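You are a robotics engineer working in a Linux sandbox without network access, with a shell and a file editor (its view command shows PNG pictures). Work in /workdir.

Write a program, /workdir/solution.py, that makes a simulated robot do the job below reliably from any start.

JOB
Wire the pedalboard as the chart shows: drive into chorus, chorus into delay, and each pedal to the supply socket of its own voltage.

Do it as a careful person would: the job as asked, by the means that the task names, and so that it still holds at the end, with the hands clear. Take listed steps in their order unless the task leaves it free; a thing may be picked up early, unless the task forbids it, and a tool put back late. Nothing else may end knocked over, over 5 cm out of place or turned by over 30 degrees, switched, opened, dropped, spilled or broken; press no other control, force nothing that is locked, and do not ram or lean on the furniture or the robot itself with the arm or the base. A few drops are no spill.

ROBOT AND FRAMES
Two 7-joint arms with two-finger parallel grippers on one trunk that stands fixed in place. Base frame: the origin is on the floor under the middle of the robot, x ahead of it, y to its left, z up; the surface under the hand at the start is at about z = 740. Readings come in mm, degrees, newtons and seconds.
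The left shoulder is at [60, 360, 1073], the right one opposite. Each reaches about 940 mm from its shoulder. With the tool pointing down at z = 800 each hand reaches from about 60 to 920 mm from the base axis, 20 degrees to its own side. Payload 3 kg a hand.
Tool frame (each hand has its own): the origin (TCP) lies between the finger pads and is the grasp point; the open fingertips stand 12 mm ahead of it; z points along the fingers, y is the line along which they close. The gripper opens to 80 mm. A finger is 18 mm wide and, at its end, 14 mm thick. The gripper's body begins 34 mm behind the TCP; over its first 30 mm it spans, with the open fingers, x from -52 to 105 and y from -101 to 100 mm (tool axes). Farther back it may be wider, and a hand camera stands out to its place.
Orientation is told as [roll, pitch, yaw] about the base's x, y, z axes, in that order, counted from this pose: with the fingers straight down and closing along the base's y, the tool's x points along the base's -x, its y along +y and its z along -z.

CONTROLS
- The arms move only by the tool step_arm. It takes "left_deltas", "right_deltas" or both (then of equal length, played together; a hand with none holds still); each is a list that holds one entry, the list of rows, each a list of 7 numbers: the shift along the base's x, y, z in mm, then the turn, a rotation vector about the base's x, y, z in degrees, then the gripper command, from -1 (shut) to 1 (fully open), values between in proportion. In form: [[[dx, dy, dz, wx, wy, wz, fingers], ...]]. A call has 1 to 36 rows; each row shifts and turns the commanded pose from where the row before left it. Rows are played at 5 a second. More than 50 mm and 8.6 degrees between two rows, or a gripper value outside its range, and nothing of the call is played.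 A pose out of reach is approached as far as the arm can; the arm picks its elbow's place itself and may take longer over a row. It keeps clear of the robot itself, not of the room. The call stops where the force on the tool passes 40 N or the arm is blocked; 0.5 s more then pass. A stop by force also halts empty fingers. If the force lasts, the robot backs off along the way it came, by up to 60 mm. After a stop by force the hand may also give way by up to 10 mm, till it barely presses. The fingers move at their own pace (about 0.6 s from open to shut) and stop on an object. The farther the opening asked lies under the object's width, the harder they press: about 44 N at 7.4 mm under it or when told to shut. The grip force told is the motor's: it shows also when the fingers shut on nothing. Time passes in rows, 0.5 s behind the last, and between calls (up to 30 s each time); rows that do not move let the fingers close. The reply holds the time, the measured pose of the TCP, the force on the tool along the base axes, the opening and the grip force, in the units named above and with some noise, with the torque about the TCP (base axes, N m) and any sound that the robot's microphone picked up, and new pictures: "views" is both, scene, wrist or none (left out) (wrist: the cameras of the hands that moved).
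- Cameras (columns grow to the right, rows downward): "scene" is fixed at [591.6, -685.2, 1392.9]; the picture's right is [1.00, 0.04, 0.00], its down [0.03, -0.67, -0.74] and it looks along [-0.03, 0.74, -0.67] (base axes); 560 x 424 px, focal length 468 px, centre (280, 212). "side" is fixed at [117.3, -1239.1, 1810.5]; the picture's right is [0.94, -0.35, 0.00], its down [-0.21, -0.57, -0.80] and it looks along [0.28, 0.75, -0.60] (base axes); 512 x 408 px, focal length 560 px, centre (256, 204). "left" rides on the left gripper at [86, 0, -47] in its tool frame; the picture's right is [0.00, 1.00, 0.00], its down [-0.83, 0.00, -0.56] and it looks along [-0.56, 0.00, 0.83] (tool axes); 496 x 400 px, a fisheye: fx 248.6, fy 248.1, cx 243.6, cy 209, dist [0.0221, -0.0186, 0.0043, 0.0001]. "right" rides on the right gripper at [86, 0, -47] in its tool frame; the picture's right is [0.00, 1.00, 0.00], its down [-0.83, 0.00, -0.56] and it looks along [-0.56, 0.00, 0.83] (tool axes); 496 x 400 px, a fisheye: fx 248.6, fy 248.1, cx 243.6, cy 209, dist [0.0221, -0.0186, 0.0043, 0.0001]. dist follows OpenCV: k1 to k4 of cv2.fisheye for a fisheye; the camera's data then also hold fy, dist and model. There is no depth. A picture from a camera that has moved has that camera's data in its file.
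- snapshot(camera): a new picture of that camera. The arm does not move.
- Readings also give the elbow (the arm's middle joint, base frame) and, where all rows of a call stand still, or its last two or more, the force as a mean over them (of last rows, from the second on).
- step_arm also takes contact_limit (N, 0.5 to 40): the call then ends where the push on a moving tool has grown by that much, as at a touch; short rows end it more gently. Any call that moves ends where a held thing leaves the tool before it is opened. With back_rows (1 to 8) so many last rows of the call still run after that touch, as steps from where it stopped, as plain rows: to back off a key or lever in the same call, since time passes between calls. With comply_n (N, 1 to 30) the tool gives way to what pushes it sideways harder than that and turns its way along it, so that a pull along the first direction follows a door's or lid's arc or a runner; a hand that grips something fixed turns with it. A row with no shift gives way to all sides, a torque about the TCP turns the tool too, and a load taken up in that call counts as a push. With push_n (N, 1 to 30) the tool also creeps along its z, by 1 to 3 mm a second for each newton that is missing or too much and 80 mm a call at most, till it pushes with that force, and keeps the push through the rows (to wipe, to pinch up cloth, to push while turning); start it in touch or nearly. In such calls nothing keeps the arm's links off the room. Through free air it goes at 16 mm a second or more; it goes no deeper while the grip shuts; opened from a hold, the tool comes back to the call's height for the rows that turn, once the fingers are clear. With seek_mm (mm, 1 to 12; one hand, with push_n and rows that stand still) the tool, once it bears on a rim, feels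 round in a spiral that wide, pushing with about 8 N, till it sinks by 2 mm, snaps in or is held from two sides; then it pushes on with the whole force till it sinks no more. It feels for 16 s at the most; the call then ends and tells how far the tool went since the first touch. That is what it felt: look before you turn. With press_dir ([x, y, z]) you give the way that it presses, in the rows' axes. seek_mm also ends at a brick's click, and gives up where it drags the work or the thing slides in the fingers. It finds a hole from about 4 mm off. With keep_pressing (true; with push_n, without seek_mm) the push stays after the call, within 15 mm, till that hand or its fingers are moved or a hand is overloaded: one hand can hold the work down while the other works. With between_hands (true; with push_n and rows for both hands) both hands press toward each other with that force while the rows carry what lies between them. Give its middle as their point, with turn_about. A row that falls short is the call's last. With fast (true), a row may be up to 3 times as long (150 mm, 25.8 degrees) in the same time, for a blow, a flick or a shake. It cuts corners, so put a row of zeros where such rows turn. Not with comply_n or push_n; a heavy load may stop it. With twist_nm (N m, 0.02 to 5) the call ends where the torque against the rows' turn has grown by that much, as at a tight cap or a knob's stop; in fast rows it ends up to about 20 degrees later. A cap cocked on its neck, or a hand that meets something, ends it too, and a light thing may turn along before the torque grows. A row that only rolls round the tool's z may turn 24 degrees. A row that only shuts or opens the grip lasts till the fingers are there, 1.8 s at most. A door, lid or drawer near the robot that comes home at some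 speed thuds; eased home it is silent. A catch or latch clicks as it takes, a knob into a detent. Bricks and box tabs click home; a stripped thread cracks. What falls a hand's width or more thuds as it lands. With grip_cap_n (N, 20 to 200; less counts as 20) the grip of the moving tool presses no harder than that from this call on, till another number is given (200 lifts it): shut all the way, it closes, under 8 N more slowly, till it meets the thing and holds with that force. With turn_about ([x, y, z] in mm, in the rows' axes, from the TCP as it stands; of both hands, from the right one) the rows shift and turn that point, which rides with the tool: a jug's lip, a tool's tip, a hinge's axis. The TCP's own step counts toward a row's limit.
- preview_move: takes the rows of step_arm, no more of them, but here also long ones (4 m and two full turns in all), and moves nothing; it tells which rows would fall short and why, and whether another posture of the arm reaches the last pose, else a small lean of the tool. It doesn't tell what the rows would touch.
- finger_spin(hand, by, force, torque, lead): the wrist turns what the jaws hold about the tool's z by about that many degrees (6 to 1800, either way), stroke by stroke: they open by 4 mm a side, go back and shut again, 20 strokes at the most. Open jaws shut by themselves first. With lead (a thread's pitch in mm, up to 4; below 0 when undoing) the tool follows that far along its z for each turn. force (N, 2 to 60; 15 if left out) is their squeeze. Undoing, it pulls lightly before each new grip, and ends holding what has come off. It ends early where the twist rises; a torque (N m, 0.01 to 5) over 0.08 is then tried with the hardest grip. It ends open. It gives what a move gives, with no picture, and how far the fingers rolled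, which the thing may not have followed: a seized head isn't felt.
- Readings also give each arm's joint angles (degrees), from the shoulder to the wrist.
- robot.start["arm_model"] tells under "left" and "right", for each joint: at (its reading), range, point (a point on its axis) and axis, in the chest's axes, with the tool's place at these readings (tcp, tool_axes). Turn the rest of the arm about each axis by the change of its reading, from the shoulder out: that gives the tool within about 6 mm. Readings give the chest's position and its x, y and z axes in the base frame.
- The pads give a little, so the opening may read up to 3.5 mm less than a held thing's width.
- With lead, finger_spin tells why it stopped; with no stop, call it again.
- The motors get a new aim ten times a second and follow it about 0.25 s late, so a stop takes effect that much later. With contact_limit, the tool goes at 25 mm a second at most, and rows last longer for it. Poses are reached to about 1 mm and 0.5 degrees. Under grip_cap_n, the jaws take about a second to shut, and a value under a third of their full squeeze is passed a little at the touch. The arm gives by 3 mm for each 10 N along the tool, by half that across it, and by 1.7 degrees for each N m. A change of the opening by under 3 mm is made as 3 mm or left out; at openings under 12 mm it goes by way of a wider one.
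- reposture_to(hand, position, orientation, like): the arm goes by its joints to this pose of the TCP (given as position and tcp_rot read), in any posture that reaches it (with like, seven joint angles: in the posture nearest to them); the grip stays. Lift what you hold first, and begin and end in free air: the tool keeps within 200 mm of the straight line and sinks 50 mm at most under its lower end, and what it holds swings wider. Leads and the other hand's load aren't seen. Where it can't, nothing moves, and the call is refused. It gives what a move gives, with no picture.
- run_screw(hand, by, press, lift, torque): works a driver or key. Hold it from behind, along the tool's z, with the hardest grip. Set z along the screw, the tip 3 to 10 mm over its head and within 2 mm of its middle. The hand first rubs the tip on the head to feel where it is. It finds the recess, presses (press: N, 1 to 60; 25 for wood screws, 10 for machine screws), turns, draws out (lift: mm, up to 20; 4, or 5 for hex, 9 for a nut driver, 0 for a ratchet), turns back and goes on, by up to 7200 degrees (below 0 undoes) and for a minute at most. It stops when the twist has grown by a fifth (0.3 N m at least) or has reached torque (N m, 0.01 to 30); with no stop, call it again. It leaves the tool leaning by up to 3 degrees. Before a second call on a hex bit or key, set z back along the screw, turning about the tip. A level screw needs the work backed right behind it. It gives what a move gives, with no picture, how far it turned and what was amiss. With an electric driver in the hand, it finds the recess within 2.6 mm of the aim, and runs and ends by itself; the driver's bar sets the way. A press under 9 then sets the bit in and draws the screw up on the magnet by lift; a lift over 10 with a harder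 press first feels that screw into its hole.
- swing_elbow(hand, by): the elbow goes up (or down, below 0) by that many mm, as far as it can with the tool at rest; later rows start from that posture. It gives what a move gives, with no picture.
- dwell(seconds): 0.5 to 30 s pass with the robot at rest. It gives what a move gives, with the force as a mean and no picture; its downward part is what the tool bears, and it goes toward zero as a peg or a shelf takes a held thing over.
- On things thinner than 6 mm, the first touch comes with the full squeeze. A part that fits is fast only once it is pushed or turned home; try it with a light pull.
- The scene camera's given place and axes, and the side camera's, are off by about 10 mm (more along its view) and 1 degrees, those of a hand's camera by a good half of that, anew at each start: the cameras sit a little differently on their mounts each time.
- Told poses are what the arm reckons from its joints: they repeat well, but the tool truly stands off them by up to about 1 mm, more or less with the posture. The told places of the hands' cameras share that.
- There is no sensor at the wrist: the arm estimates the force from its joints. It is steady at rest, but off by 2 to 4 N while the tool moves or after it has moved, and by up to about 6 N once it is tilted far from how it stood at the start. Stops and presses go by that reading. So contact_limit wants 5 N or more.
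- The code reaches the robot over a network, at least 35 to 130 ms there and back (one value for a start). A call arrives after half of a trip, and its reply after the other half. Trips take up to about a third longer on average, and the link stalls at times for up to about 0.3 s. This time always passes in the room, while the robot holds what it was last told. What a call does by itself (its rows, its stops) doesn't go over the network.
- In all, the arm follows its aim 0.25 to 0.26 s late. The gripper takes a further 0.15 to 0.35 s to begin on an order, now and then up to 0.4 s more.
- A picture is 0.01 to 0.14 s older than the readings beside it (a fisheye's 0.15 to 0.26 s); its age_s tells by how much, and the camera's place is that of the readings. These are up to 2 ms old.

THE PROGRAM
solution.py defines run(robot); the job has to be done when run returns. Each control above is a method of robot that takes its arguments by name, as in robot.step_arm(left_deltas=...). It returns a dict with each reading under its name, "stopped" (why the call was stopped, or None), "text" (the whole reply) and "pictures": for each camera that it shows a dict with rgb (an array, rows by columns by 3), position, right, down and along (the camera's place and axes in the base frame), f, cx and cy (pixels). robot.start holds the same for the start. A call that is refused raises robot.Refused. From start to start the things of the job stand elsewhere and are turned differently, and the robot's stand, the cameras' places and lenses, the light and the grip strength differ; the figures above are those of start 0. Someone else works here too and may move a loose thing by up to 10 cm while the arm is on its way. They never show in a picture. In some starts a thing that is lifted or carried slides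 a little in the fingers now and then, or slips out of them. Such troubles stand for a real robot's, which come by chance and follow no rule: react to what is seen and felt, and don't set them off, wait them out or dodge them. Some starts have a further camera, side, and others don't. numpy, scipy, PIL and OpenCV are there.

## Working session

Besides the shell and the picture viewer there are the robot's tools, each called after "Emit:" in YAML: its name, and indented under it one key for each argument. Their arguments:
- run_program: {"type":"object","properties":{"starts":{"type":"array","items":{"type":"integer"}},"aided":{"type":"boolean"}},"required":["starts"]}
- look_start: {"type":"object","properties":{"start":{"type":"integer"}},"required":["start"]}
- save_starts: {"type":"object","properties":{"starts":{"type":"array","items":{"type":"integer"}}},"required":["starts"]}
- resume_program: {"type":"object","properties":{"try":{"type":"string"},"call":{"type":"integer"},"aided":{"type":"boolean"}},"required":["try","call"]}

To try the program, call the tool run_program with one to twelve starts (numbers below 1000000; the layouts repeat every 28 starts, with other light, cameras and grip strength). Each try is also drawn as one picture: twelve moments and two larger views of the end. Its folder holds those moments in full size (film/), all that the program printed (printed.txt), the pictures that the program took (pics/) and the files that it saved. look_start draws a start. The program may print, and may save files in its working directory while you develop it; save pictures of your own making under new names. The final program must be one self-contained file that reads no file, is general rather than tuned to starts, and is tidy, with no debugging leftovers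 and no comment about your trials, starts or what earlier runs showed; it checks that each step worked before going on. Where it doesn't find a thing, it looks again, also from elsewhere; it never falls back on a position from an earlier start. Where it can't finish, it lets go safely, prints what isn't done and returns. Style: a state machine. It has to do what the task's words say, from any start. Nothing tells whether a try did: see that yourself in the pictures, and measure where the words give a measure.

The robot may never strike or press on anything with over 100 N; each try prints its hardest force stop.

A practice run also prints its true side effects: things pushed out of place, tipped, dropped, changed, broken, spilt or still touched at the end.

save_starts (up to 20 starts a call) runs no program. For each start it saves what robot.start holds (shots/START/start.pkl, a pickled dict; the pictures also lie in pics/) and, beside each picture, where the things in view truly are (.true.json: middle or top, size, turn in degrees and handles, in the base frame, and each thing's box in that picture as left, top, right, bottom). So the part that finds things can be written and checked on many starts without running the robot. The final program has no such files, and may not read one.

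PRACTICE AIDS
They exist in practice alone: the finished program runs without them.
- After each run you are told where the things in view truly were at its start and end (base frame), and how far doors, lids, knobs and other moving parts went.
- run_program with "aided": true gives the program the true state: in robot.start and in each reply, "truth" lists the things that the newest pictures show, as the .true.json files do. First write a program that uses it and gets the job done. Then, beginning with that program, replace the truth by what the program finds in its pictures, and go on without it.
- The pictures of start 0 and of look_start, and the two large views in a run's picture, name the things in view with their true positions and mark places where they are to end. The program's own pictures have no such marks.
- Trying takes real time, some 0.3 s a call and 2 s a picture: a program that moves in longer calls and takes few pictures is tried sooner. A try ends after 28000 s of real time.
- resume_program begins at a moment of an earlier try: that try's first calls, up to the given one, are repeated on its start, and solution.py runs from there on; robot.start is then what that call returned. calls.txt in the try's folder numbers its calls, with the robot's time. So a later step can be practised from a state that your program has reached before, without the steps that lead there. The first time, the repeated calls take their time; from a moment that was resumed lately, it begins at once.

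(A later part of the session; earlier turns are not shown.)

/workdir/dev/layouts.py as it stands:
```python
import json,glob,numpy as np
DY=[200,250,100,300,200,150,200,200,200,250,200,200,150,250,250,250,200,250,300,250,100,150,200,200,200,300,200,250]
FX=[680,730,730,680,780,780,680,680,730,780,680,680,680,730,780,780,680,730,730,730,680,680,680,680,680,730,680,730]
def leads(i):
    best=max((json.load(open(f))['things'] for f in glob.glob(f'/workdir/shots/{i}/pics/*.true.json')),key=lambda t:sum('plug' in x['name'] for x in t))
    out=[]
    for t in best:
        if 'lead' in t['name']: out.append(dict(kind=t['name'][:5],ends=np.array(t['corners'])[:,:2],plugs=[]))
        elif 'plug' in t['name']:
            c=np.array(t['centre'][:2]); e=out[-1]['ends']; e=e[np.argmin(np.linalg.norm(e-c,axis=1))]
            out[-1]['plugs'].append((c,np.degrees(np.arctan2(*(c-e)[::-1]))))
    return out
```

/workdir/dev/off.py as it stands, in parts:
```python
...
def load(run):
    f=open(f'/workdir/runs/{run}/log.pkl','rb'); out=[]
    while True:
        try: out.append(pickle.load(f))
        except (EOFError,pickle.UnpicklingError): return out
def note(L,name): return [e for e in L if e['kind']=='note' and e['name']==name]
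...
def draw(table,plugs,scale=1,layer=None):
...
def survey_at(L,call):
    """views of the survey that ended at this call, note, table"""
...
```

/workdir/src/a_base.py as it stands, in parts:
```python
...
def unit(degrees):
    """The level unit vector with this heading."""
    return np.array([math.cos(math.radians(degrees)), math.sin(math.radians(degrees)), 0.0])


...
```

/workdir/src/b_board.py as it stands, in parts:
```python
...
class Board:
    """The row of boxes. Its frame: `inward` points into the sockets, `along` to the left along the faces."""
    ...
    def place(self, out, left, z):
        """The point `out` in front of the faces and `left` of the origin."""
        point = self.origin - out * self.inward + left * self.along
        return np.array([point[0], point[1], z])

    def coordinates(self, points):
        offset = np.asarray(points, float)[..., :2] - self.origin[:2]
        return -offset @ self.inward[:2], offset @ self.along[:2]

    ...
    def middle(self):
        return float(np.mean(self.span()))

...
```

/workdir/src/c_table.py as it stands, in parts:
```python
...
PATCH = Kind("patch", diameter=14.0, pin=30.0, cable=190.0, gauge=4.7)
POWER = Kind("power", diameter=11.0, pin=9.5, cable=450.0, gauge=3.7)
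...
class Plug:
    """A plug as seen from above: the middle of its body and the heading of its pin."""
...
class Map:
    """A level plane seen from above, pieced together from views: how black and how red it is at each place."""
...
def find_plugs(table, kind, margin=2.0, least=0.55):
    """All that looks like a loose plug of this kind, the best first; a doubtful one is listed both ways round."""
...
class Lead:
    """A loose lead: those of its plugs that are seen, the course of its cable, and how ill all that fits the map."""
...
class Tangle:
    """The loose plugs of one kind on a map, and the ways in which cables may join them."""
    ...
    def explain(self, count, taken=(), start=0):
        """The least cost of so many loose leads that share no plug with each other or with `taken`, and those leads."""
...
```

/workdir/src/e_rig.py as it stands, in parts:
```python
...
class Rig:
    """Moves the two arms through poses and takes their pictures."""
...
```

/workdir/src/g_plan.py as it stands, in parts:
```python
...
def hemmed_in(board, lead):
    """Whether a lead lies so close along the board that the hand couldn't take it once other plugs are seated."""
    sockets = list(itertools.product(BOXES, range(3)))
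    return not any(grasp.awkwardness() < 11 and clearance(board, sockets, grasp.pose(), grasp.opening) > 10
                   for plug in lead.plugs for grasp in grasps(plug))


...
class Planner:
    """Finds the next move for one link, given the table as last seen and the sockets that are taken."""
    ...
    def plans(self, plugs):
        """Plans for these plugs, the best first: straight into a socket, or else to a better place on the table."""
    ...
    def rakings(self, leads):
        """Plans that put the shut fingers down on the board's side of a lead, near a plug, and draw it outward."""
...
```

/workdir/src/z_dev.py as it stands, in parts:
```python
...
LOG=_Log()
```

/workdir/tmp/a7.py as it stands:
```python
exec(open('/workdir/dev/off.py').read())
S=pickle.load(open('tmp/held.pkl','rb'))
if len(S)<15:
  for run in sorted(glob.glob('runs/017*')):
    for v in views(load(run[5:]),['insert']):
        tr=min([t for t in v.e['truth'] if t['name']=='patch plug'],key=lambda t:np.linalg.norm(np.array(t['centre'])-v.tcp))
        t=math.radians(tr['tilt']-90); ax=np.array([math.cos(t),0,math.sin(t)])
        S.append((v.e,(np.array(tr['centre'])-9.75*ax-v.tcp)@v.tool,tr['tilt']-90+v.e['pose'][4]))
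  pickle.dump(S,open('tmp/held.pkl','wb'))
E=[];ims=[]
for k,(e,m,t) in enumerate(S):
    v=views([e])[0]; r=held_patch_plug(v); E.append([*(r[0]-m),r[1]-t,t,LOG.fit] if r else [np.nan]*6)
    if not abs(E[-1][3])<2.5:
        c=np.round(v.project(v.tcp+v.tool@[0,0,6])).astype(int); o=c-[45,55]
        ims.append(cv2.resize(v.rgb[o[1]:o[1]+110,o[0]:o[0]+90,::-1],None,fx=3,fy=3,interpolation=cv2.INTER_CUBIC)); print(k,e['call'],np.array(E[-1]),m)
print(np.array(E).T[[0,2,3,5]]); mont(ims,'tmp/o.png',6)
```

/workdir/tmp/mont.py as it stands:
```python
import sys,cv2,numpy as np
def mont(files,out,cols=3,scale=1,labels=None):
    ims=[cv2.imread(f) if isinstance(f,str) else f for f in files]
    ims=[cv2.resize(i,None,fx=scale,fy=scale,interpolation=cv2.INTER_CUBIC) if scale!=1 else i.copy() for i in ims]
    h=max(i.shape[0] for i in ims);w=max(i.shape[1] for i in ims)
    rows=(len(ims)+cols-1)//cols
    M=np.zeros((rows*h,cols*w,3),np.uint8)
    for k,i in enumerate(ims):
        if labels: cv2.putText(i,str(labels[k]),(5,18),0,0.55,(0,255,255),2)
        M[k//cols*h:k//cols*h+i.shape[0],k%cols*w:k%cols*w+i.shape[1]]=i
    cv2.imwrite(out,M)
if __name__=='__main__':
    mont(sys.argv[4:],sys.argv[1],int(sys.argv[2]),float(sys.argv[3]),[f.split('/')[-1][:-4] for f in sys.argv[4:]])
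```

```bash
cd /workdir && cat > tmp/t13.py <<'E'
exec(open('dev/off.py').read()); exec(open('dev/layouts.py').read())
import os; 
class R: start=pickle.load(open('/workdir/shots/0/start.pkl','rb'))
rig=Rig(R)
off=dict(drive=188.5,chorus=70.5,delay=-47.5,supply=-181.5)
for i in range(28):
    b=Board([FX[i],DY[i]-188.5,776.5],0,off); s=[]
    for l in leads(i):
        k=PATCH if l['kind']=='patch' else POWER
        P=[Plug(k,c-(9.75 if k is PATCH else 0)*unit(h)[:2],h,1) for c,h in l['plugs']]
        if hemmed_in(b,Lead(P,None,0)): s.append(k.name+str([np.round(b.coordinates(p.centre)).tolist() for p in P]))
    if s: print(i,s)
ims=[]
for run,call in (('017_start7',37),('017_start14',37),('017_start0',37),('017_start21',121)):
    L=load(run); call=[n['call'] for n in note(L,'survey') if n['call']>=call][0]
    b,V,n=survey_at(L,call)
    corners = np.array([b.place(out, b.middle() + left, 0)[:2] for out in (-125, 430) for left in (-425, 425)])
    t=time.time(); T=Map(V,b,n['seated'],corners.min(0),corners.max(0),1.0,5.0); t1=time.time()
    LL=Tangle(T,PATCH).explain(0 if n['seated'] else 2)[1]+Tangle(T,POWER).explain(3)[1]; t2=time.time()
    print(run,[(round(l.cost),[LOG.P(p) for p in l.plugs],hemmed_in(b,l)) for l in LL]); t3=time.time()
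    pl=Planner(rig,b,T,(PATCH,('drive',2),('chorus',0)) if not n['seated'] else (POWER,('drive',1),('supply',0)),n['seated'],[])
    for p in pl.rakings([l for l in LL if hemmed_in(b,l)])[:2]: print('  rake',p.hand,p.start,p.way,p.cost)
    t4=time.time()
    for p in itertools.islice(pl.plans([p for l in LL for p in l.plugs if p.kind is pl.kind]),3):
        g=p.grasp; print('  ',p.hand,LOG.P(g.plug),(g.ahead,g.skew,g.pitch),p.socket or p.way[-1],p.landing,round(p.cost,1))
    print('  t',np.diff([t,t1,t2,t3,t4,time.time()]))
    for l in LL: l.plugs[0].cable=l.course
    ims.append(draw(T,[p for l in LL for p in l.plugs]))
mont(ims,'tmp/o.png',2)
E
python3 tmp/t13.py
```

```text
7 ['patch[[29.0, 203.0], [8.0, -29.0]]']
8 ['patch[[20.0, 24.0], [54.0, -205.0]]']
14 ['patch[[51.0, 7.0], [13.0, -223.0]]']
017_start7 [(-14, ['628,-24@100:0.99', '669,-252@-81:0.93'], False), (-13, ['653,216@94:0.94', '672,-16@-89:0.90'], True), (-25, ['541,-145@-92:1.00', '594,342@86:0.97'], False), (-24, ['486,-287@-87:0.98', '462,205@92:0.98'], False), (-8, ['547,-284@-99:0.99', '587,206@86:0.81'], False)]
  rake left [662.2 162.2 755.4   0.  -20.    0.1] [array([519.8, 126.4, 755.4,   0. , -20. ,   0.1])] 5.13570372776175
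  rake right [662.2 162.2 755.4   0.  -20.    0.1] [array([519.8, 126.4, 755.4,   0. , -20. ,   0.1])] 5.13570372776175
   right 669,-252@-81:0.93 (13, 0, 15) [ 512.4 -341.9  753.9    0.    15.   -81. ] None 31.1
   right 669,-252@-81:0.93 (13, 0, 30) [ 512.4 -341.9  754.9    0.    30.   -81. ] None 31.4
   right 669,-252@-81:0.93 (13, -12, 30) [ 509.7 -342.1  754.9    0.    30.   -93. ] None 31.7
  t [0.7 2.5 0.3 0.3 0.7]
017_start14 [(-18, ['755,192@-104:0.97', '820,416@70:0.93'], False), (-15, ['727,67@102:0.96', '768,-160@-81:0.91'], True), (-27, ['672,222@89:1.00', '667,-270@-91:1.00'], False), (-26, ['634,-274@-89:0.99', '630,218@90:0.99'], False), (-9, ['596,323@83:0.96', '546,-165@-97:0.86'], False)]
  rake left [750.2  15.9 755.4   0.  -20.    0.1] [array([618.7, -17.2, 755.4,   0. , -20. ,   0.1])] 0.06843343833171786
  rake right [750.2  15.9 755.4   0.  -20.    0.1] [array([618.7, -17.2, 755.4,   0. , -20. ,   0.1])] 0.06843343833171786
   left 820,416@70:0.93 (-2.5, -12, 0) ('drive', 2) [532.6 178.6] 3.6
   left 820,416@70:0.93 (-2.5, 0, 0) ('drive', 2) [532.6 178.6] 6.7
   left 820,416@70:0.93 (-2.5, 12, 0) ('drive', 2) [532.6 178.6] 9.7
  t [0.5 1.2 0.3 0.3 0.4]
017_start0 [(-27, ['598,-299@-100:0.99', '638,-70@79:0.98'], False), (-12, ['686,316@86:0.94', '673,85@-92:0.89'], False), (-24, ['569,-115@-96:1.00', '621,373@84:0.97'], False), (-23, ['650,-215@-91:0.98', '651,274@90:0.97'], False), (-23, ['533,-327@-80:0.98', '452,157@100:0.97'], False)]
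   right 598,-299@-100:0.99 (-2.5, 0, 0) [ 490.7 -305.1  752.     0.     0.  -100.4] None 25.5
   right 598,-299@-100:0.99 (-2.5, 12, 0) [ 490.2 -305.1  752.     0.     0.   -88.4] None 25.5
   left 686,316@86:0.94 (-2.5, 0, 30) [529.8 329.9 754.9   0.   30.   85.7] None 26.3
  t [0.3 1.  0.2 0.2 0.7]
017_start21 [(-16, ['524,-391@-101:0.97', '601,93@76:0.95'], False), (-11, ['490,190@85:0.92', '406,-259@-140:0.91'], False), (-7, ['655,-255@-88:0.96', '690,233@78:0.89'], False)]
   right 490,190@85:0.92 (-2.5, 0, 0) ('supply', 0) [320.7 121.3] 4.5
   right 524,-391@-101:0.97 (-2.5, 0, 0) ('supply', 0) [320.7 121.3] 5.1
   right 490,190@85:0.92 (-2.5, 0, -10) ('supply', 0) [320.7 121.3] 5.9
  t [0.4 1.1 0.1 0.1 0.5]
```

```bash
cd /workdir && python3 tmp/a7.py && grep -h "held" runs/017*/log.txt | cut -c1-120
```

```text
12 504 [ -7.4   0.2   5.4   8.1 -10.1 -24.2] [-4.7 -0.2 10.9]
13 510 [ -1.5  -0.5   1.    3.8  -7.3 -29.5] [-3.2  0.5 10.3]
17 153 [ -1.8   0.6   1.3   3.   -0.1 -23.3] [-4.5 -0.6  9. ]
22 109 [  0.3  -0.7   2.6 -18.3 -10.  -28.1] [-1.4  0.7  7.7]
23 131 [ -0.9  -0.1   0.4  -2.6   0.2 -29.6] [-0.7  0.1  5.9]
27 90 [  0.9   0.2  -0.3  -3.3  -0.1 -28.9] [-2.3 -0.2  5.6]
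[[  0.8  -0.7  -0.3  -0.    0.9   2.2  -1.1   1.1   0.2   0.3   0.8   0.4  -7.4  -1.5  -0.2  -2.2   0.4  -1.8   0.1   0.8   0.8   1.2   0.3  -0.9   0.5  -0.3  -0.2   0.9   1.5  -0.6  -1.   -1.8
   -1.3 -10.5   0.1]
 [ -1.1  -0.1  -0.5  -0.3  -1.3  -1.6   0.1  -1.3  -0.5  -1.   -1.4  -0.7   5.4   1.   -1.3   0.3  -1.2   1.3  -0.4  -1.   -0.8  -0.5   2.6   0.4  -0.9  -0.7  -0.3  -0.3  -0.6   0.   -0.1   0.1
   -0.3   3.5  -2.1]
 [  0.1   1.1  -0.3  -0.6  -0.8   0.3   0.3   0.1   0.4  -1.1  -0.9  -0.2   8.1   3.8   0.5   1.3   0.6   3.   -0.1   0.1   0.6   0.5 -18.3  -2.6  -1.    0.5   0.6  -3.3  -0.9   0.5   0.3   0.
   -1.4  -1.8   0.4]
 [-25.6 -30.4 -29.3 -27.6 -22.9 -26.2 -28.  -28.4 -26.9 -26.6 -27.7 -26.6 -24.2 -29.5 -13.8 -27.5 -24.9 -23.3 -27.5 -36.4 -23.1 -27.5 -28.1 -29.6 -32.3 -28.3 -35.3 -28.9 -32.6 -24.7 -26.8 -22.3
  -24.  -14.7 -34.8]]
 70  100  163 held guess=([-0.  -0.  10.5] -10) measured=([-2.5  0.   9.5] -6.3) fit=-13.8
 90  139  226 held guess=([-2.5 -0.   6.3] 0) measured=([-5.4  0.   6.7] 1.6) fit=-27.5
133  215  337 held guess=([-2.8  0.   7.8] 0) measured=([-2.8  0.   6.1] 0.7) fit=-24.9
153  255  396 held guess=([-3.1 -0.  10. ] 0) measured=([-6.3  0.  10.4] 2.9) fit=-23.3
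 48   58   99 held guess=([-3.1  0.   6.3] 0) measured=([-3.   0.   5.9] 1.9) fit=-27.5
 68   99  165 held guess=([-2.2 -0.   5.1] 0) measured=([-0.8  0.   4. ] -0.7) fit=-36.4
 48   59  100 held guess=([-1.4  0.   8. ] -10) measured=([ 0.6 -0.   6.5] -8.5) fit=-23.1
 68   96  160 held guess=([-3.4  0.   5.2] 0) measured=([-1.3 -0.   4.2] 0.5) fit=-27.5
109  167  270 held guess=([-0.8  0.   8.1] -10) measured=([-1.1 -0.  10.2] -28.3) fit=-28.1
131  203  330 held guess=([-1.2 -0.   6.4] 0) measured=([-1.6 -0.   6.3] -2.4) fit=-29.6
151  244  394 held guess=([-2.9  0.   6.5] 0) measured=([-1.7 -0.   5.8] -0.8) fit=-32.3
 48   59   97 held guess=([-3.3 -0.   6.3] 0) measured=([-2.6  0.   5.9] 0.5) fit=-28.3
 68   99  159 held guess=([-3.3 -0.   5.9] 0) measured=([-3.   0.   5.8] 0.6) fit=-35.3
 90  140  218 held guess=([-2.1 -0.   6.1] 0) measured=([-1.5  0.   5.3] -3.4) fit=-28.9
110  183  288 held guess=([-2.4  0.   6.5] 0) measured=([-0.7 -0.   5.7] -0.9) fit=-32.6
 48   61   99 held guess=([-3.5  0.   5.6] 0) measured=([-3.6  0.   5.2] 0.4) fit=-24.7
 68  104  165 held guess=([-1.6  0.   7.3] -10) measured=([-2.6  0.   6.9] -10.8) fit=-26.8
152  246  373 held guess=([-3.2 -0.   9.4] -10) measured=([-2.4  0.   7.9] -12.9) fit=-22.3
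172  290  435 held guess=([-1.4 -0.   8.4] -10) measured=([-3.8  0.   8.2] -11.4) fit=-24.0
 68   94  156 held guess=([-1.  -0.  11.3] -10) measured=([-16.6  -0.   14.5] -11.8) fit=-14.7
 88  134  222 held guess=([-1.8 -0.   8.9] 0) measured=([-0.2 -0.   7.2] 0.4) fit=-34.8
```

Emit:
run_program:
  starts: [7,8,14,2,4,3,10,24,5,11,16,9]
  aided: true

```text
start 7: the program ran to its end; ended at 819 s after 437 calls; force stops 0; side effects: none; picture: runs/018_start7/film.png
truly, at the start (base frame, mm): patch lead middle [660.0, 99.0, 743.0]; patch plug middle [650.0, 224.0, 747.0], turned -175.0 degrees; patch plug middle [673.0, -27.0, 747.0], turned 5.0 degrees; patch lead middle [646.0, -139.0, 743.0]; patch plug middle [625.0, -15.0, 747.0], turned -170.0 degrees; patch plug middle [669.0, -263.0, 747.0], turned 10.0 degrees; power lead middle [474.0, -41.0, 742.0]; power plug middle [462.0, 205.0, 745.0], turned -177.0 degrees; power plug middle [485.0, -286.0, 745.0], turned -177.0 degrees; power lead middle [565.0, 100.0, 743.0]; power plug middle [593.0, 344.0, 745.0], turned -5.0 degrees; power plug middle [540.0, -144.0, 745.0], turned 178.0 degrees; power lead middle [567.0, -42.0, 744.0]; power plug middle [586.0, 200.0, 745.0], turned 172.0 degrees; power plug middle [546.0, -284.0, 745.0], turned -8.0 degrees; switch ring middle [564.0, -456.0, 757.0], turned -90.0 degrees
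truly, at the end (base frame, mm): patch lead middle [603.0, 28.0, 766.0]; patch plug middle [677.0, -5.0, 776.0], turned 93.0 degrees; patch plug middle [677.0, 51.0, 776.0], turned -89.0 degrees; patch lead middle [602.0, 142.0, 767.0]; patch plug middle [677.0, 169.0, 776.0], turned 92.0 degrees; patch plug middle [677.0, 113.0, 776.0], turned -86.0 degrees; power lead middle [466.0, -41.0, 742.0]; power plug middle [462.0, 203.0, 746.0], turned 178.0 degrees; power plug middle [485.0, -286.0, 746.0], turned 3.0 degrees; power lead middle [576.0, 36.0, 754.0]; power plug middle [667.0, -139.0, 776.0], turned 100.0 degrees; power plug middle [667.0, 200.0, 776.0], turned -90.0 degrees; power lead middle [530.0, -46.0, 742.0]; power plug middle [510.0, 191.0, 746.0], turned 169.0 degrees; power plug middle [547.0, -284.0, 746.0], turned -9.0 degrees; thumb wheel middle [516.0, -456.0, 758.0], turned -90.0 degrees
GRIP: the fingers shut to 20.8 mm, which isn't the plug
GRIP: the fingers shut to 23.0 mm, which isn't the plug
Not done: chorus to supply, delay to supply.

start 8: the program ran to its end; ended at 600 s after 330 calls; force stops 0; side effects: none; picture: runs/018_start8/film.png
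truly, at the start (base frame, mm): patch lead middle [681.0, 227.0, 743.0]; patch plug middle [708.0, 350.0, 747.0], turned 168.0 degrees; patch plug middle [656.0, 104.0, 747.0], turned -16.0 degrees; patch lead middle [690.0, -79.0, 744.0]; patch plug middle [712.0, 45.0, 747.0], turned 176.0 degrees; patch plug middle [674.0, -203.0, 747.0], turned -8.0 degrees; power lead middle [554.0, 25.0, 742.0]; power plug middle [561.0, 271.0, 745.0], turned 178.0 degrees; power plug middle [547.0, -221.0, 745.0], turned 178.0 degrees; power lead middle [672.0, 124.0, 742.0]; power plug middle [631.0, 367.0, 745.0], turned -171.0 degrees; power plug middle [713.0, -118.0, 745.0], turned -174.0 degrees; power lead middle [606.0, 93.0, 742.0]; power plug middle [587.0, 338.0, 745.0], turned -176.0 degrees; power plug middle [625.0, -152.0, 745.0], turned -176.0 degrees; thumb wheel middle [566.0, -456.0, 758.0], turned -90.0 degrees
truly, at the end (base frame, mm): patch lead middle [652.0, 141.0, 767.0]; patch plug middle [727.0, 169.0, 776.0], turned 91.0 degrees; patch plug middle [727.0, 113.0, 776.0], turned 88.0 degrees; patch lead middle [653.0, 20.0, 768.0]; patch plug middle [727.0, 51.0, 776.0], turned 90.0 degrees; patch plug middle [727.0, -5.0, 776.0], turned 90.0 degrees; power lead middle [623.0, 35.0, 755.0]; power plug middle [716.0, -138.0, 776.0], turned 94.0 degrees; power plug middle [717.0, 200.0, 776.0], turned -83.0 degrees; power lead middle [592.0, -108.0, 756.0]; power plug middle [717.0, -170.0, 776.0], turned -103.0 degrees; power plug middle [717.0, -36.0, 776.0], turned 84.0 degrees; power lead middle [609.0, -53.0, 753.0]; power plug middle [717.0, -201.0, 776.0], turned 92.0 degrees; power plug middle [717.0, 82.0, 776.0], turned -91.0 degrees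; thumb wheel middle [566.0, -456.0, 758.0], turned -90.0 degrees
GRIP: the fingers shut to 17.3 mm, which isn't the plug
The pedalboard is wired.

start 14: the program ran to its end; ended at 514 s after 277 calls; force stops 0; side effects: none; picture: runs/018_start14/film.png
truly, at the start (base frame, mm): patch lead middle [784.0, 304.0, 743.0]; patch plug middle [823.0, 424.0, 747.0], turned 161.0 degrees; patch plug middle [753.0, 182.0, 747.0], turned -14.0 degrees; patch lead middle [747.0, -47.0, 743.0]; patch plug middle [727.0, 78.0, 747.0], turned -170.0 degrees; patch plug middle [769.0, -171.0, 747.0], turned 10.0 degrees; power lead middle [572.0, 79.0, 742.0]; power plug middle [597.0, 324.0, 745.0], turned 174.0 degrees; power plug middle [547.0, -165.0, 745.0], turned 174.0 degrees; power lead middle [633.0, -28.0, 742.0]; power plug middle [632.0, 218.0, 745.0], turned -180.0 degrees; power plug middle [634.0, -274.0, 745.0], turned -180.0 degrees; power lead middle [671.0, -24.0, 742.0]; power plug middle [674.0, 221.0, 745.0], turned 179.0 degrees; power plug middle [667.0, -270.0, 745.0], turned 179.0 degrees; thumb wheel middle [616.0, -406.0, 758.0], turned -90.0 degrees
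truly, at the end (base frame, mm): patch lead middle [702.0, 191.0, 766.0]; patch plug middle [777.0, 219.0, 776.0], turned 91.0 degrees; patch plug middle [777.0, 163.0, 776.0], turned 90.0 degrees; patch lead middle [703.0, 75.0, 766.0]; patch plug middle [777.0, 101.0, 776.0], turned -90.0 degrees; patch plug middle [777.0, 45.0, 776.0], turned -90.0 degrees; power lead middle [673.0, 84.0, 755.0]; power plug middle [767.0, 250.0, 776.0], turned 98.0 degrees; power plug middle [767.0, -89.0, 776.0], turned -88.0 degrees; power lead middle [659.0, -6.0, 754.0]; power plug middle [767.0, 132.0, 776.0], turned 88.0 degrees; power plug middle [767.0, -151.0, 776.0], turned -85.0 degrees; power lead middle [641.0, -50.0, 756.0]; power plug middle [767.0, 14.0, 776.0], turned -91.0 degrees; power plug middle [767.0, -120.0, 776.0], turned -94.0 degrees; thumb wheel middle [616.0, -406.0, 758.0], turned -90.0 degrees
The pedalboard is wired.

start 2: the program ran to its end; ended at 632 s after 350 calls; force stops 0; side effects: none; picture: runs/018_start2/film.png
truly, at the start (base frame, mm): patch lead middle [727.0, 93.0, 743.0]; patch plug middle [751.0, 216.0, 747.0], turned 166.0 degrees; patch plug middle [708.0, -31.0, 747.0], turned -10.0 degrees; patch lead middle [682.0, -280.0, 743.0]; patch plug middle [687.0, -154.0, 747.0], turned 178.0 degrees; patch plug middle [679.0, -406.0, 747.0], turned -2.0 degrees; power lead middle [530.0, -15.0, 742.0]; power plug middle [527.0, 231.0, 745.0], turned -179.0 degrees; power plug middle [533.0, -261.0, 745.0], turned -179.0 degrees; power lead middle [677.0, -13.0, 742.0]; power plug middle [648.0, 225.0, 745.0], turned -3.0 degrees; power plug middle [706.0, -250.0, 745.0], turned -7.0 degrees;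 power lead middle [651.0, -194.0, 743.0]; power plug middle [711.0, 42.0, 746.0], turned 179.0 degrees; power plug middle [604.0, -435.0, 745.0], turned -11.0 degrees; thumb wheel middle [566.0, -556.0, 758.0], turned -90.0 degrees
truly, at the end (base frame, mm): patch lead middle [652.0, -74.0, 769.0]; patch plug middle [727.0, -105.0, 776.0], turned 90.0 degrees; patch plug middle [727.0, -49.0, 776.0], turned 90.0 degrees; patch lead middle [652.0, 39.0, 767.0]; patch plug middle [727.0, 13.0, 776.0], turned 90.0 degrees; patch plug middle [727.0, 69.0, 776.0], turned 90.0 degrees; power lead middle [610.0, -152.0, 754.0]; power plug middle [717.0, -301.0, 776.0], turned 157.0 degrees; power plug middle [717.0, -18.0, 776.0], turned 88.0 degrees; power lead middle [592.0, -208.0, 755.0]; power plug middle [717.0, -270.0, 776.0], turned -109.0 degrees; power plug middle [717.0, -136.0, 776.0], turned 77.0 degrees; power lead middle [624.0, -66.0, 755.0]; power plug middle [717.0, 100.0, 776.0], turned -99.0 degrees; power plug middle [717.0, -239.0, 776.0], turned 75.0 degrees; thumb wheel middle [566.0, -556.0, 758.0], turned -90.0 degrees
INSERT: the plug sits badly in the fingers
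INSERT: the plug sits badly in the fingers
INSERT: the plug sits badly in the fingers
The pedalboard is wired.

start 4: the program ran to its end; ended at 819 s after 471 calls; force stops 0; side effects: none; picture: runs/018_start4/film.png
truly, at the start (base frame, mm): patch lead middle [735.0, 203.0, 743.0]; patch plug middle [721.0, 329.0, 747.0], turned -173.0 degrees; patch plug middle [750.0, 78.0, 747.0], turned 7.0 degrees; patch lead middle [774.0, -223.0, 743.0]; patch plug middle [756.0, -98.0, 747.0], turned -169.0 degrees; patch plug middle [791.0, -348.0, 747.0], turned 8.0 degrees; power lead middle [595.0, 85.0, 742.0]; power plug middle [592.0, 330.0, 745.0], turned -179.0 degrees; power plug middle [598.0, -161.0, 745.0], turned -179.0 degrees; power lead middle [648.0, -66.0, 742.0]; power plug middle [656.0, 179.0, 745.0], turned 178.0 degrees; power plug middle [640.0, -312.0, 745.0], turned 178.0 degrees; power lead middle [695.0, 39.0, 742.0]; power plug middle [651.0, 279.0, 745.0], turned -167.0 degrees; power plug middle [673.0, -194.0, 745.0], turned -25.0 degrees; thumb wheel middle [616.0, -456.0, 758.0], turned -90.0 degrees
truly, at the end (base frame, mm): patch lead middle [702.0, 141.0, 767.0]; patch plug middle [777.0, 169.0, 776.0], turned 90.0 degrees; patch plug middle [777.0, 113.0, 776.0], turned 87.0 degrees; patch lead middle [702.0, 24.0, 766.0]; patch plug middle [777.0, 51.0, 776.0], turned -91.0 degrees; patch plug middle [777.0, -5.0, 776.0], turned -90.0 degrees; power lead middle [505.0, 141.0, 742.0]; power plug middle [533.0, 370.0, 746.0], turned -35.0 degrees; power plug middle [546.0, -98.0, 746.0], turned -169.0 degrees; power lead middle [587.0, -95.0, 742.0]; power plug middle [652.0, 137.0, 746.0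], turned 160.0 degrees; power plug middle [610.0, -330.0, 745.0], turned -155.0 degrees; power lead middle [523.0, 80.0, 745.0]; power plug middle [485.0, 315.0, 746.0], turned -12.0 degrees; power plug middle [602.0, -151.0, 746.0], turned -162.0 degrees; thumb wheel middle [616.0, -456.0, 758.0], turned -90.0 degrees
INSERT: the plug sits badly in the fingers
APPROACH: the plug isn't where it was seen
Not done: drive to supply, chorus to supply, delay to supply.

start 3: the program ran to its end; ended at 523 s after 277 calls; force stops 0; side effects: none; picture: runs/018_start3/film.png
truly, at the start (base frame, mm): patch lead middle [659.0, 313.0, 743.0]; patch plug middle [692.0, 435.0, 747.0], turned -17.0 degrees; patch plug middle [639.0, 189.0, 747.0], turned 175.0 degrees; patch lead middle [646.0, -17.0, 749.0]; patch plug middle [649.0, 108.0, 747.0], turned 175.0 degrees; patch plug middle [669.0, -140.0, 747.0], turned 11.0 degrees; power lead middle [608.0, 248.0, 743.0]; power plug middle [573.0, 491.0, 746.0], turned -171.0 degrees; power plug middle [646.0, 5.0, 745.0], turned 5.0 degrees; power lead middle [541.0, 212.0, 742.0]; power plug middle [532.0, 457.0, 745.0], turned -178.0 degrees; power plug middle [551.0, -34.0, 745.0], turned -178.0 degrees; power lead middle [626.0, 52.0, 744.0]; power plug middle [645.0, 295.0, 746.0], turned -161.0 degrees; power plug middle [600.0, -192.0, 745.0], turned -2.0 degrees; thumb wheel middle [516.0, -356.0, 758.0], turned -90.0 degrees
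truly, at the end (base frame, mm): patch lead middle [602.0, 119.0, 770.0]; patch plug middle [677.0, 151.0, 776.0], turned -90.0 degrees; patch plug middle [677.0, 95.0, 776.0], turned -90.0 degrees; patch lead middle [603.0, 239.0, 766.0]; patch plug middle [677.0, 213.0, 776.0], turned -90.0 degrees; patch plug middle [677.0, 269.0, 776.0], turned -90.0 degrees; power lead middle [574.0, 132.0, 755.0]; power plug middle [667.0, 300.0, 776.0], turned 90.0 degrees; power plug middle [667.0, -39.0, 776.0], turned -76.0 degrees; power lead middle [541.0, 1.0, 756.0]; power plug middle [667.0, -70.0, 776.0], turned -88.0 degrees; power plug middle [667.0, 64.0, 776.0], turned -78.0 degrees; power lead middle [559.0, 33.0, 756.0]; power plug middle [667.0, -101.0, 776.0], turned 90.0 degrees; power plug middle [667.0, 182.0, 776.0], turned 92.0 degrees; thumb wheel middle [516.0, -356.0, 758.0], turned -90.0 degrees
The pedalboard is wired.

start 10: the program ran to its end; ended at 794 s after 451 calls; force stops 0; side effects: none; picture: runs/018_start10/film.png
truly, at the start (base frame, mm): patch lead middle [670.0, 242.0, 743.0]; patch plug middle [686.0, 367.0, 747.0], turned 173.0 degrees; patch plug middle [656.0, 117.0, 747.0], turned -7.0 degrees; patch lead middle [647.0, -109.0, 743.0]; patch plug middle [659.0, 17.0, 747.0], turned 175.0 degrees; patch plug middle [637.0, -234.0, 747.0], turned -5.0 degrees; power lead middle [544.0, -101.0, 743.0]; power plug middle [468.0, 133.0, 745.0], turned -160.0 degrees; power plug middle [607.0, -337.0, 745.0], turned 16.0 degrees; power lead middle [516.0, -24.0, 744.0]; power plug middle [482.0, 219.0, 745.0], turned 11.0 degrees; power plug middle [546.0, -268.0, 745.0], turned -175.0 degrees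; power lead middle [559.0, -47.0, 743.0]; power plug middle [586.0, 197.0, 745.0], turned 176.0 degrees; power plug middle [507.0, -286.0, 745.0], turned -12.0 degrees; thumb wheel middle [516.0, -456.0, 758.0], turned -90.0 degrees
truly, at the end (base frame, mm): patch lead middle [602.0, 141.0, 767.0]; patch plug middle [677.0, 169.0, 776.0], turned 92.0 degrees; patch plug middle [677.0, 113.0, 776.0], turned 88.0 degrees; patch lead middle [603.0, 21.0, 770.0]; patch plug middle [677.0, -5.0, 776.0], turned -90.0 degrees; patch plug middle [677.0, 51.0, 776.0], turned -90.0 degrees; power lead middle [558.0, -56.0, 754.0]; power plug middle [667.0, 82.0, 776.0], turned -91.0 degrees; power plug middle [667.0, -201.0, 776.0], turned -97.0 degrees; power lead middle [541.0, -104.0, 755.0]; power plug middle [667.0, -36.0, 776.0], turned 89.0 degrees; power plug middle [667.0, -170.0, 776.0], turned -90.0 degrees; power lead middle [574.0, 37.0, 754.0]; power plug middle [667.0, -139.0, 776.0], turned 90.0 degrees; power plug middle [667.0, 200.0, 776.0], turned 89.0 degrees; thumb wheel middle [516.0, -456.0, 758.0], turned -90.0 degrees
APPROACH: the plug isn't where it was seen
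APPROACH: the plug isn't where it was seen
APPROACH: the plug isn't where it was seen
APPROACH: the plug isn't where it was seen
APPROACH: the plug isn't where it was seen
The pedalboard is wired.

start 24: the program ran to its end; ended at 839 s after 464 calls; force stops 0; side effects: none; picture: runs/018_start24/film.png
truly, at the start (base frame, mm): patch lead middle [656.0, 145.0, 745.0]; patch plug middle [642.0, 270.0, 747.0], turned 3.0 degrees; patch plug middle [660.0, 19.0, 747.0], turned -178.0 degrees; patch lead middle [626.0, -111.0, 743.0]; patch plug middle [609.0, 14.0, 747.0], turned -172.0 degrees; patch plug middle [645.0, -236.0, 747.0], turned 8.0 degrees; power lead middle [471.0, -37.0, 742.0]; power plug middle [481.0, 209.0, 745.0], turned 177.0 degrees; power plug middle [460.0, -282.0, 745.0], turned 177.0 degrees; power lead middle [665.0, -93.0, 742.0]; power plug middle [613.0, 147.0, 745.0], turned -160.0 degrees; power plug middle [678.0, -337.0, 745.0], turned -179.0 degrees; power lead middle [663.0, 123.0, 745.0]; power plug middle [675.0, 362.0, 746.0], turned 3.0 degrees; power plug middle [554.0, -67.0, 746.0], turned 134.0 degrees; switch ring middle [564.0, -456.0, 757.0], turned -90.0 degrees
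truly, at the end (base frame, mm): patch lead middle [603.0, 22.0, 766.0]; patch plug middle [677.0, 51.0, 776.0], turned -90.0 degrees; patch plug middle [677.0, -5.0, 776.0], turned -89.0 degrees; patch lead middle [603.0, 144.0, 765.0]; patch plug middle [677.0, 169.0, 776.0], turned -91.0 degrees; patch plug middle [677.0, 113.0, 776.0], turned -89.0 degrees; power lead middle [560.0, -65.0, 756.0]; power plug middle [667.0, -201.0, 775.0], turned 105.0 degrees; power plug middle [667.0, 82.0, 776.0], turned 89.0 degrees; power lead middle [433.0, -108.0, 750.0]; power plug middle [202.0, -33.0, 729.0], turned 21.0 degrees; power plug middle [667.0, -170.0, 776.0], turned -89.0 degrees; power lead middle [573.0, 32.0, 756.0]; power plug middle [667.0, 200.0, 776.0], turned -91.0 degrees; power plug middle [667.0, -139.0, 776.0], turned -83.0 degrees; thumb wheel middle [516.0, -456.0, 758.0], turned -90.0 degrees
APPROACH: the plug isn't where it was seen
APPROACH: the plug isn't where it was seen
APPROACH: the plug isn't where it was seen
APPROACH: the plug lies too near the board for this grasp
UNPLUG: the fingers came down on something beside the socket
Not done: delay to supply.

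start 5: the program ran to its end; ended at 555 s after 305 calls; force stops 0; side effects: none; picture: runs/018_start5/film.png
truly, at the start (base frame, mm): patch lead middle [772.0, 170.0, 743.0]; patch plug middle [780.0, 296.0, 747.0], turned 177.0 degrees; patch plug middle [767.0, 44.0, 747.0], turned -2.0 degrees; patch lead middle [665.0, -192.0, 745.0]; patch plug middle [574.0, -107.0, 747.0], turned 51.0 degrees; patch plug middle [731.0, -299.0, 747.0], turned -151.0 degrees; power lead middle [570.0, -2.0, 742.0]; power plug middle [600.0, 242.0, 745.0], turned 173.0 degrees; power plug middle [540.0, -246.0, 745.0], turned -6.0 degrees; power lead middle [749.0, -107.0, 742.0]; power plug middle [704.0, 133.0, 745.0], turned 5.0 degrees; power plug middle [796.0, -346.0, 745.0], turned -166.0 degrees; power lead middle [755.0, 70.0, 743.0]; power plug middle [745.0, 315.0, 745.0], turned -179.0 degrees; power plug middle [767.0, -175.0, 746.0], turned -12.0 degrees; thumb wheel middle [616.0, -506.0, 758.0], turned -90.0 degrees
truly, at the end (base frame, mm): patch lead middle [702.0, -22.0, 767.0]; patch plug middle [777.0, 1.0, 776.0], turned -93.0 degrees; patch plug middle [777.0, -55.0, 776.0], turned -88.0 degrees; patch lead middle [702.0, 89.0, 770.0]; patch plug middle [777.0, 119.0, 776.0], turned -90.0 degrees; patch plug middle [777.0, 63.0, 776.0], turned -90.0 degrees; power lead middle [658.0, -105.0, 754.0]; power plug middle [767.0, 32.0, 776.0], turned 82.0 degrees; power plug middle [767.0, -251.0, 776.0], turned -84.0 degrees; power lead middle [641.0, -142.0, 756.0]; power plug middle [767.0, -86.0, 776.0], turned -92.0 degrees; power plug middle [767.0, -220.0, 776.0], turned -86.0 degrees; power lead middle [674.0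, -16.0, 755.0]; power plug middle [767.0, 150.0, 776.0], turned 93.0 degrees; power plug middle [767.0, -189.0, 776.0], turned -83.0 degrees; thumb wheel middle [616.0, -506.0, 758.0], turned -90.0 degrees
The pedalboard is wired.

start 11: the program ran to its end; ended at 831 s after 471 calls; force stops 1, the hardest at 40 N; side effects: none; picture: runs/018_start11/film.png
truly, at the start (base frame, mm): patch lead middle [635.0, 225.0, 743.0]; patch plug middle [622.0, 350.0, 747.0], turned -174.0 degrees; patch plug middle [650.0, 99.0, 747.0], turned 6.0 degrees; patch lead middle [614.0, -189.0, 743.0]; patch plug middle [625.0, -64.0, 747.0], turned 176.0 degrees; patch plug middle [606.0, -315.0, 747.0], turned -4.0 degrees; power lead middle [501.0, 75.0, 742.0]; power plug middle [553.0, 316.0, 745.0], turned 168.0 degrees; power plug middle [450.0, -165.0, 745.0], turned 168.0 degrees; power lead middle [660.0, -24.0, 742.0]; power plug middle [670.0, 222.0, 745.0], turned 178.0 degrees; power plug middle [649.0, -269.0, 745.0], turned 178.0 degrees; power lead middle [544.0, -7.0, 742.0]; power plug middle [575.0, 236.0, 745.0], turned 172.0 degrees; power plug middle [512.0, -251.0, 745.0], turned 172.0 degrees; thumb wheel middle [516.0, -456.0, 758.0], turned -90.0 degrees
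truly, at the end (base frame, mm): patch lead middle [603.0, 140.0, 766.0]; patch plug middle [677.0, 169.0, 776.0], turned 90.0 degrees; patch plug middle [677.0, 113.0, 776.0], turned 88.0 degrees; patch lead middle [602.0, 23.0, 767.0]; patch plug middle [677.0, -5.0, 776.0], turned 90.0 degrees; patch plug middle [677.0, 51.0, 776.0], turned 89.0 degrees; power lead middle [571.0, -15.0, 760.0]; power plug middle [698.0, 23.0, 774.0], turned 113.0 degrees; power plug middle [664.0, -139.0, 775.0], turned -97.0 degrees; power lead middle [541.0, -101.0, 754.0]; power plug middle [666.0, -36.0, 775.0], turned -73.0 degrees; power plug middle [667.0, -170.0, 776.0], turned -90.0 degrees; power lead middle [559.0, -55.0, 755.0]; power plug middle [667.0, 82.0, 776.0], turned -91.0 degrees; power plug middle [667.0, -201.0, 776.0], turned -90.0 degrees; thumb wheel middle [516.0, -456.0, 758.0], turned -90.0 degrees
GRIP: the fingers came down on something beside the plug
APPROACH: the plug isn't where it was seen
CARRY: stopped in row 16 (right hand): the held thing left the tool; the commanded pose is now the measured one
APPROACH: the plug isn't where it was seen
APPROACH: the plug isn't where it was seen
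APPROACH: the plug isn't where it was seen
APPROACH: the plug isn't where it was seen
Not done: drive to supply.

start 16: the program ran to its end; ended at 549 s after 297 calls; force stops 0; side effects: none; picture: runs/018_start16/film.png
truly, at the start (base frame, mm): patch lead middle [650.0, 247.0, 743.0]; patch plug middle [684.0, 368.0, 747.0], turned 165.0 degrees; patch plug middle [622.0, 124.0, 747.0], turned -10.0 degrees; patch lead middle [640.0, -173.0, 743.0]; patch plug middle [653.0, -48.0, 747.0], turned 175.0 degrees; patch plug middle [630.0, -299.0, 747.0], turned -5.0 degrees; power lead middle [538.0, 129.0, 743.0]; power plug middle [573.0, 372.0, 745.0], turned 173.0 degrees; power plug middle [492.0, -112.0, 746.0], turned -28.0 degrees; power lead middle [500.0, -30.0, 742.0]; power plug middle [465.0, 212.0, 745.0], turned -173.0 degrees; power plug middle [553.0, -269.0, 745.0], turned 10.0 degrees; power lead middle [672.0, -36.0, 742.0]; power plug middle [674.0, 209.0, 745.0], turned 178.0 degrees; power plug middle [685.0, -282.0, 745.0], turned 11.0 degrees; switch ring middle [564.0, -456.0, 757.0], turned -90.0 degrees
truly, at the end (base frame, mm): patch lead middle [602.0, 141.0, 767.0]; patch plug middle [677.0, 169.0, 776.0], turned 91.0 degrees; patch plug middle [677.0, 113.0, 776.0], turned 86.0 degrees; patch lead middle [603.0, 28.0, 767.0]; patch plug middle [677.0, 51.0, 776.0], turned 93.0 degrees; patch plug middle [677.0, -5.0, 776.0], turned 88.0 degrees; power lead middle [574.0, 34.0, 755.0]; power plug middle [667.0, 200.0, 776.0], turned 95.0 degrees; power plug middle [667.0, -139.0, 776.0], turned 83.0 degrees; power lead middle [559.0, -56.0, 754.0]; power plug middle [667.0, 82.0, 776.0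], turned -108.0 degrees; power plug middle [667.0, -201.0, 776.0], turned 88.0 degrees; power lead middle [541.0, -96.0, 756.0]; power plug middle [667.0, -36.0, 776.0], turned -90.0 degrees; power plug middle [667.0, -170.0, 776.0], turned -90.0 degrees; thumb wheel middle [516.0, -456.0, 758.0], turned -90.0 degrees
INSERT: the power plug didn't go home
The pedalboard is wired.

start 9: the program ran to its end; ended at 705 s after 389 calls; force stops 0; side effects: none; picture: runs/018_start9/film.png
truly, at the start (base frame, mm): patch lead middle [761.0, 249.0, 743.0]; patch plug middle [767.0, 375.0, 747.0], turned 178.0 degrees; patch plug middle [758.0, 123.0, 747.0], turned -2.0 degrees; patch lead middle [743.0, -171.0, 743.0]; patch plug middle [764.0, -47.0, 747.0], turned 171.0 degrees; patch plug middle [723.0, -296.0, 747.0], turned -9.0 degrees; power lead middle [713.0, 181.0, 742.0]; power plug middle [699.0, 425.0, 745.0], turned 7.0 degrees; power plug middle [709.0, -64.0, 745.0], turned -172.0 degrees; power lead middle [605.0, 16.0, 742.0]; power plug middle [555.0, 257.0, 745.0], turned -169.0 degrees; power plug middle [654.0, -224.0, 745.0], turned -169.0 degrees; power lead middle [693.0, 86.0, 743.0]; power plug middle [673.0, 323.0, 745.0], turned 169.0 degrees; power plug middle [709.0, -153.0, 745.0], turned -10.0 degrees; thumb wheel middle [616.0, -406.0, 758.0], turned -90.0 degrees
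truly, at the end (base frame, mm): patch lead middle [703.0, 190.0, 766.0]; patch plug middle [777.0, 219.0, 776.0], turned 87.0 degrees; patch plug middle [777.0, 163.0, 776.0], turned 90.0 degrees; patch lead middle [702.0, 74.0, 766.0]; patch plug middle [777.0, 45.0, 776.0], turned 91.0 degrees; patch plug middle [777.0, 101.0, 776.0], turned 89.0 degrees; power lead middle [674.0, 84.0, 754.0]; power plug middle [767.0, 250.0, 776.0], turned 175.0 degrees; power plug middle [767.0, -89.0, 776.0], turned -86.0 degrees; power lead middle [658.0, -9.0, 754.0]; power plug middle [767.0, 132.0, 776.0], turned -91.0 degrees; power plug middle [767.0, -151.0, 776.0], turned -89.0 degrees; power lead middle [641.0, -45.0, 757.0]; power plug middle [767.0, -120.0, 776.0], turned -94.0 degrees; power plug middle [767.0, 14.0, 776.0], turned -79.0 degrees; thumb wheel middle [616.0, -406.0, 758.0], turned -90.0 degrees
APPROACH: the plug isn't where it was seen
APPROACH: the plug isn't where it was seen
APPROACH: the plug isn't where it was seen
The pedalboard is wired.
```

```bash
cd /workdir && cat > tmp/l.sh <<'E'
#!/bin/bash
# run from to
awk -v a=${2:-0} -v b=${3:-9999} '$1>=a && $1<=b' /workdir/runs/$1/log.txt | cut -c1-4,15- | grep -v "${4:-grip short=0.0\|snap=True\| held }" | sed 's/survey link=//; s/plugs=//; s/costs=()//; s/hand=//; s/plug=//; s/found=//; s/\.0\b//g; s/  */ /g; s/TROUBLE what=/!! /' | cut -c1-150
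E
chmod +x tmp/l.sh; tmp/l.sh 018_start7 | grep -v " close " | cut -c1-125
```

```text
 40 PLAN RAKE left a=[662.1 161.1 755.4 0. -20. 0.1] b=[519.7 125.2 755.4 0. -20. 0.1] cost=3.4
 40 patch n=4 (653,216@95:0.93 672,-17@-89:0.89) exp=None
 43 rake short=0 w=0
 52 patch n=4 (529,182@79:0.98 644,11@-22:0.94 628,-24@100:0.98 669,-252@-81:0.92) exp=None
 54 PLAN left 529,182@79:0.98 g=(-2.5 12 0) yaw=90.8 to=(drive 2) cost=16.2
 60 !! the fingers shut to 20.8 mm, which isn't the plug
 68 patch n=4 (531,184@80:0.98 644,11@-22:0.96 628,-24@100:0.98 670,-252@-81:0.93) exp=[529.1 178.2]
 70 PLAN right 670,-252@-81:0.93 g=(13 0 15) yaw=-80.9 to=[ 532.5 -342. 753.9 0. 15. -80.9] cost=31.3
 89 patch n=4 (531,184@80:0.98 644,10@-20:0.95 577,-108@63:0.99 529,-330@-85:0.98) exp=[ 532.5 -342. ]
 91 PLAN left 577,-108@63:0.99 g=(-2.5 -12 -10) yaw=51.5 to=(drive 2) cost=13.7
110 patch n=4 (482,52@-124:0.99) costs=(-30.4 10.7 14.4) exp=[433.9 127.5]
112 PLAN left 482,52@-124:0.99 g=(-2.5 0 0) yaw=-123.7 to=(chorus 0) cost=3
131 patch n=2 (531,184@80:0.98 644,10@-20:0.95) exp=[433.9 127.5]
133 PLAN right 531,184@80:0.98 g=(-2.5 12 0) yaw=92.3 to=(delay 0) cost=18
139 !! the fingers shut to 23 mm, which isn't the plug
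148 patch n=2 (534,184@88:0.98 643,-3@-31:0.96) exp=[529.8 181.5]
150 PLAN left 643,-3@-31:0.96 g=(6 25 -20) yaw=-5.5 to=[495.9 10.2 754.4 0. -20. -5.5] cost=35.8
168 patch n=2 (535,154@20:1.00 473,-18@-44:0.98) exp=[495.9 10.2]
170 PLAN left 473,-18@-44:0.98 g=(-2.5 -12 0) yaw=-55.6 to=(chorus 2) cost=8.7
189 patch n=1 (481,-46@-118:0.99) costs=(-9.1 45) exp=[499. -90.4]
191 PLAN left 481,-46@-118:0.99 g=(-2.5 -12 0) yaw=-130.4 to=(delay 0) cost=8.2
210 power n=14 (486,-286@-86:0.98 461,204@89:0.97 529,-146@-94:1.00 577,322@55:0.88 547,-284@-99:0.98 519,202@94:0.74) exp=[4
212 PLAN left 529,-146@-94:1.00 g=(-2.5 0 0) yaw=-93.9 to=(drive 1) cost=3.1
230 power n=10 (333,163@95:0.82) costs=(-29.6 -2.9 6.8) exp=[ 321.3 -110.1]
232 PLAN right 333,163@95:0.82 g=(-2.5 -12 0) yaw=83.2 to=[351.8 269.6 752. 0. 0. 158.2] cost=30.6
250 power n=6 (343,275@106:0.86) costs=(-45.4 -4.6 7) exp=[351.8 269.6]
252 PLAN right 343,275@106:0.86 g=(6 12 0) yaw=117.8 to=[384.6 314.2 752. 0. 0. 142.8] cost=30.1
271 power n=8 (380,309@96:0.86) costs=(-42.9 -1.9 2.7) exp=[384.6 314.2]
273 PLAN right 380,309@96:0.86 g=(-2.5 -12 0) yaw=84.2 to=[351.7 349.6 752. 0. 0. 159.2] cost=28.5
291 power n=7 (349,363@102:0.83) costs=(-41.5 -3 8.9) exp=[351.7 349.6]
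293 PLAN right 349,363@102:0.83 g=(6 12 -10) yaw=114.4 to=[404.9 274.5 753.4 0. -10. 139.4] cost=33
311 power n=8 (406,271@93:0.91) costs=(-41.3 3.9 13.9) exp=[404.9 274.5]
313 PLAN right 406,271@93:0.91 g=(-2.5 -12 0) yaw=81.5 to=[351.8 269.5 752. 0. 0. 156.5] cost=26.8
331 power n=8 (349,277@110:0.83) costs=(-40.3 -2.9 3.5) exp=[351.8 269.5]
333 PLAN right 349,277@110:0.83 g=(6 12 0) yaw=122.2 to=[344.3 333.8 752. 0. 0. 147.2] cost=50.1
351 power n=8 (346,337@105:0.89) costs=(-45.3 -1.7 3.7) exp=[344.3 333.8]
353 PLAN right 346,337@105:0.89 g=(-2.5 12 0) yaw=117.2 to=[411.4 289.1 752. 0. 0. 142.2] cost=40.9
371 power n=7 (410,295@93:0.91) costs=(-49 -2.9 -0.9) exp=[411.4 289.1]
373 PLAN right 410,295@93:0.91 g=(-2.5 -12 0) yaw=81.3 to=[351.7 289.5 752. 0. 0. 156.3] cost=50.7
392 power n=8 (349,299@109:0.84) costs=(-36.8 1.9 11.3) exp=[351.7 289.5]
398 power n=8 (352,294@109:0.89) costs=(-47.6 -3.5 2.1) exp=[351.7 289.5]
404 power n=8 (352,294@109:0.89) costs=(-47.7 -3.6 1.9) exp=[351.7 289.5]
406 PLAN left 666,199@0:1.00 g=(-2.5 0 0) yaw=0.1 to=(drive 1) cost=1.6
411 HEARD tag=unplug what=pop
423 power n=9 (319,-75@-157:0.78) costs=(-34.8 -2.8 6.8) exp=[ 321.3 -110.1]
425 PLAN left 319,-75@-157:0.78 g=(-2.5 0 -10) yaw=-157 to=(supply 0) cost=21.1
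437 end real=1337.2 cpu=61.7
```

```bash
cd /workdir && cat > tmp/m.py <<'E'
exec(open('/workdir/dev/off.py').read())
ims=[];lab=[]
for a in sys.argv[1:]:
    if ':' in a: run,a=a.split(':'); L=load(run)
    call=[n['call'] for n in note(L,'survey') if n['call']<=int(a)][-1]
    board,V,n=survey_at(L,call)
    kind=PATCH if n['link'][0]=='patch' else POWER
    corners = np.array([board.place(out, board.middle() + left, 0)[:2] for out in (-60, 480) for left in (-425, 425)])
    T=Map(V,board,n['seated'],corners.min(0),corners.max(0),1.0,5.0)
    P=[p for p in find_plugs(T,kind) if p.score>0.75]
    ims.append(cv2.resize(draw(T,P),None,fx=.7,fy=.7,interpolation=cv2.INTER_AREA)); lab.append(run[4:]+':'+str(call))
mont(ims,'tmp/o.png',min(3,len(ims)),labels=lab)
E
python3 tmp/m.py 018_start7:40 52 148 210 230 250 271 291 423
```

```text
(no output)
```

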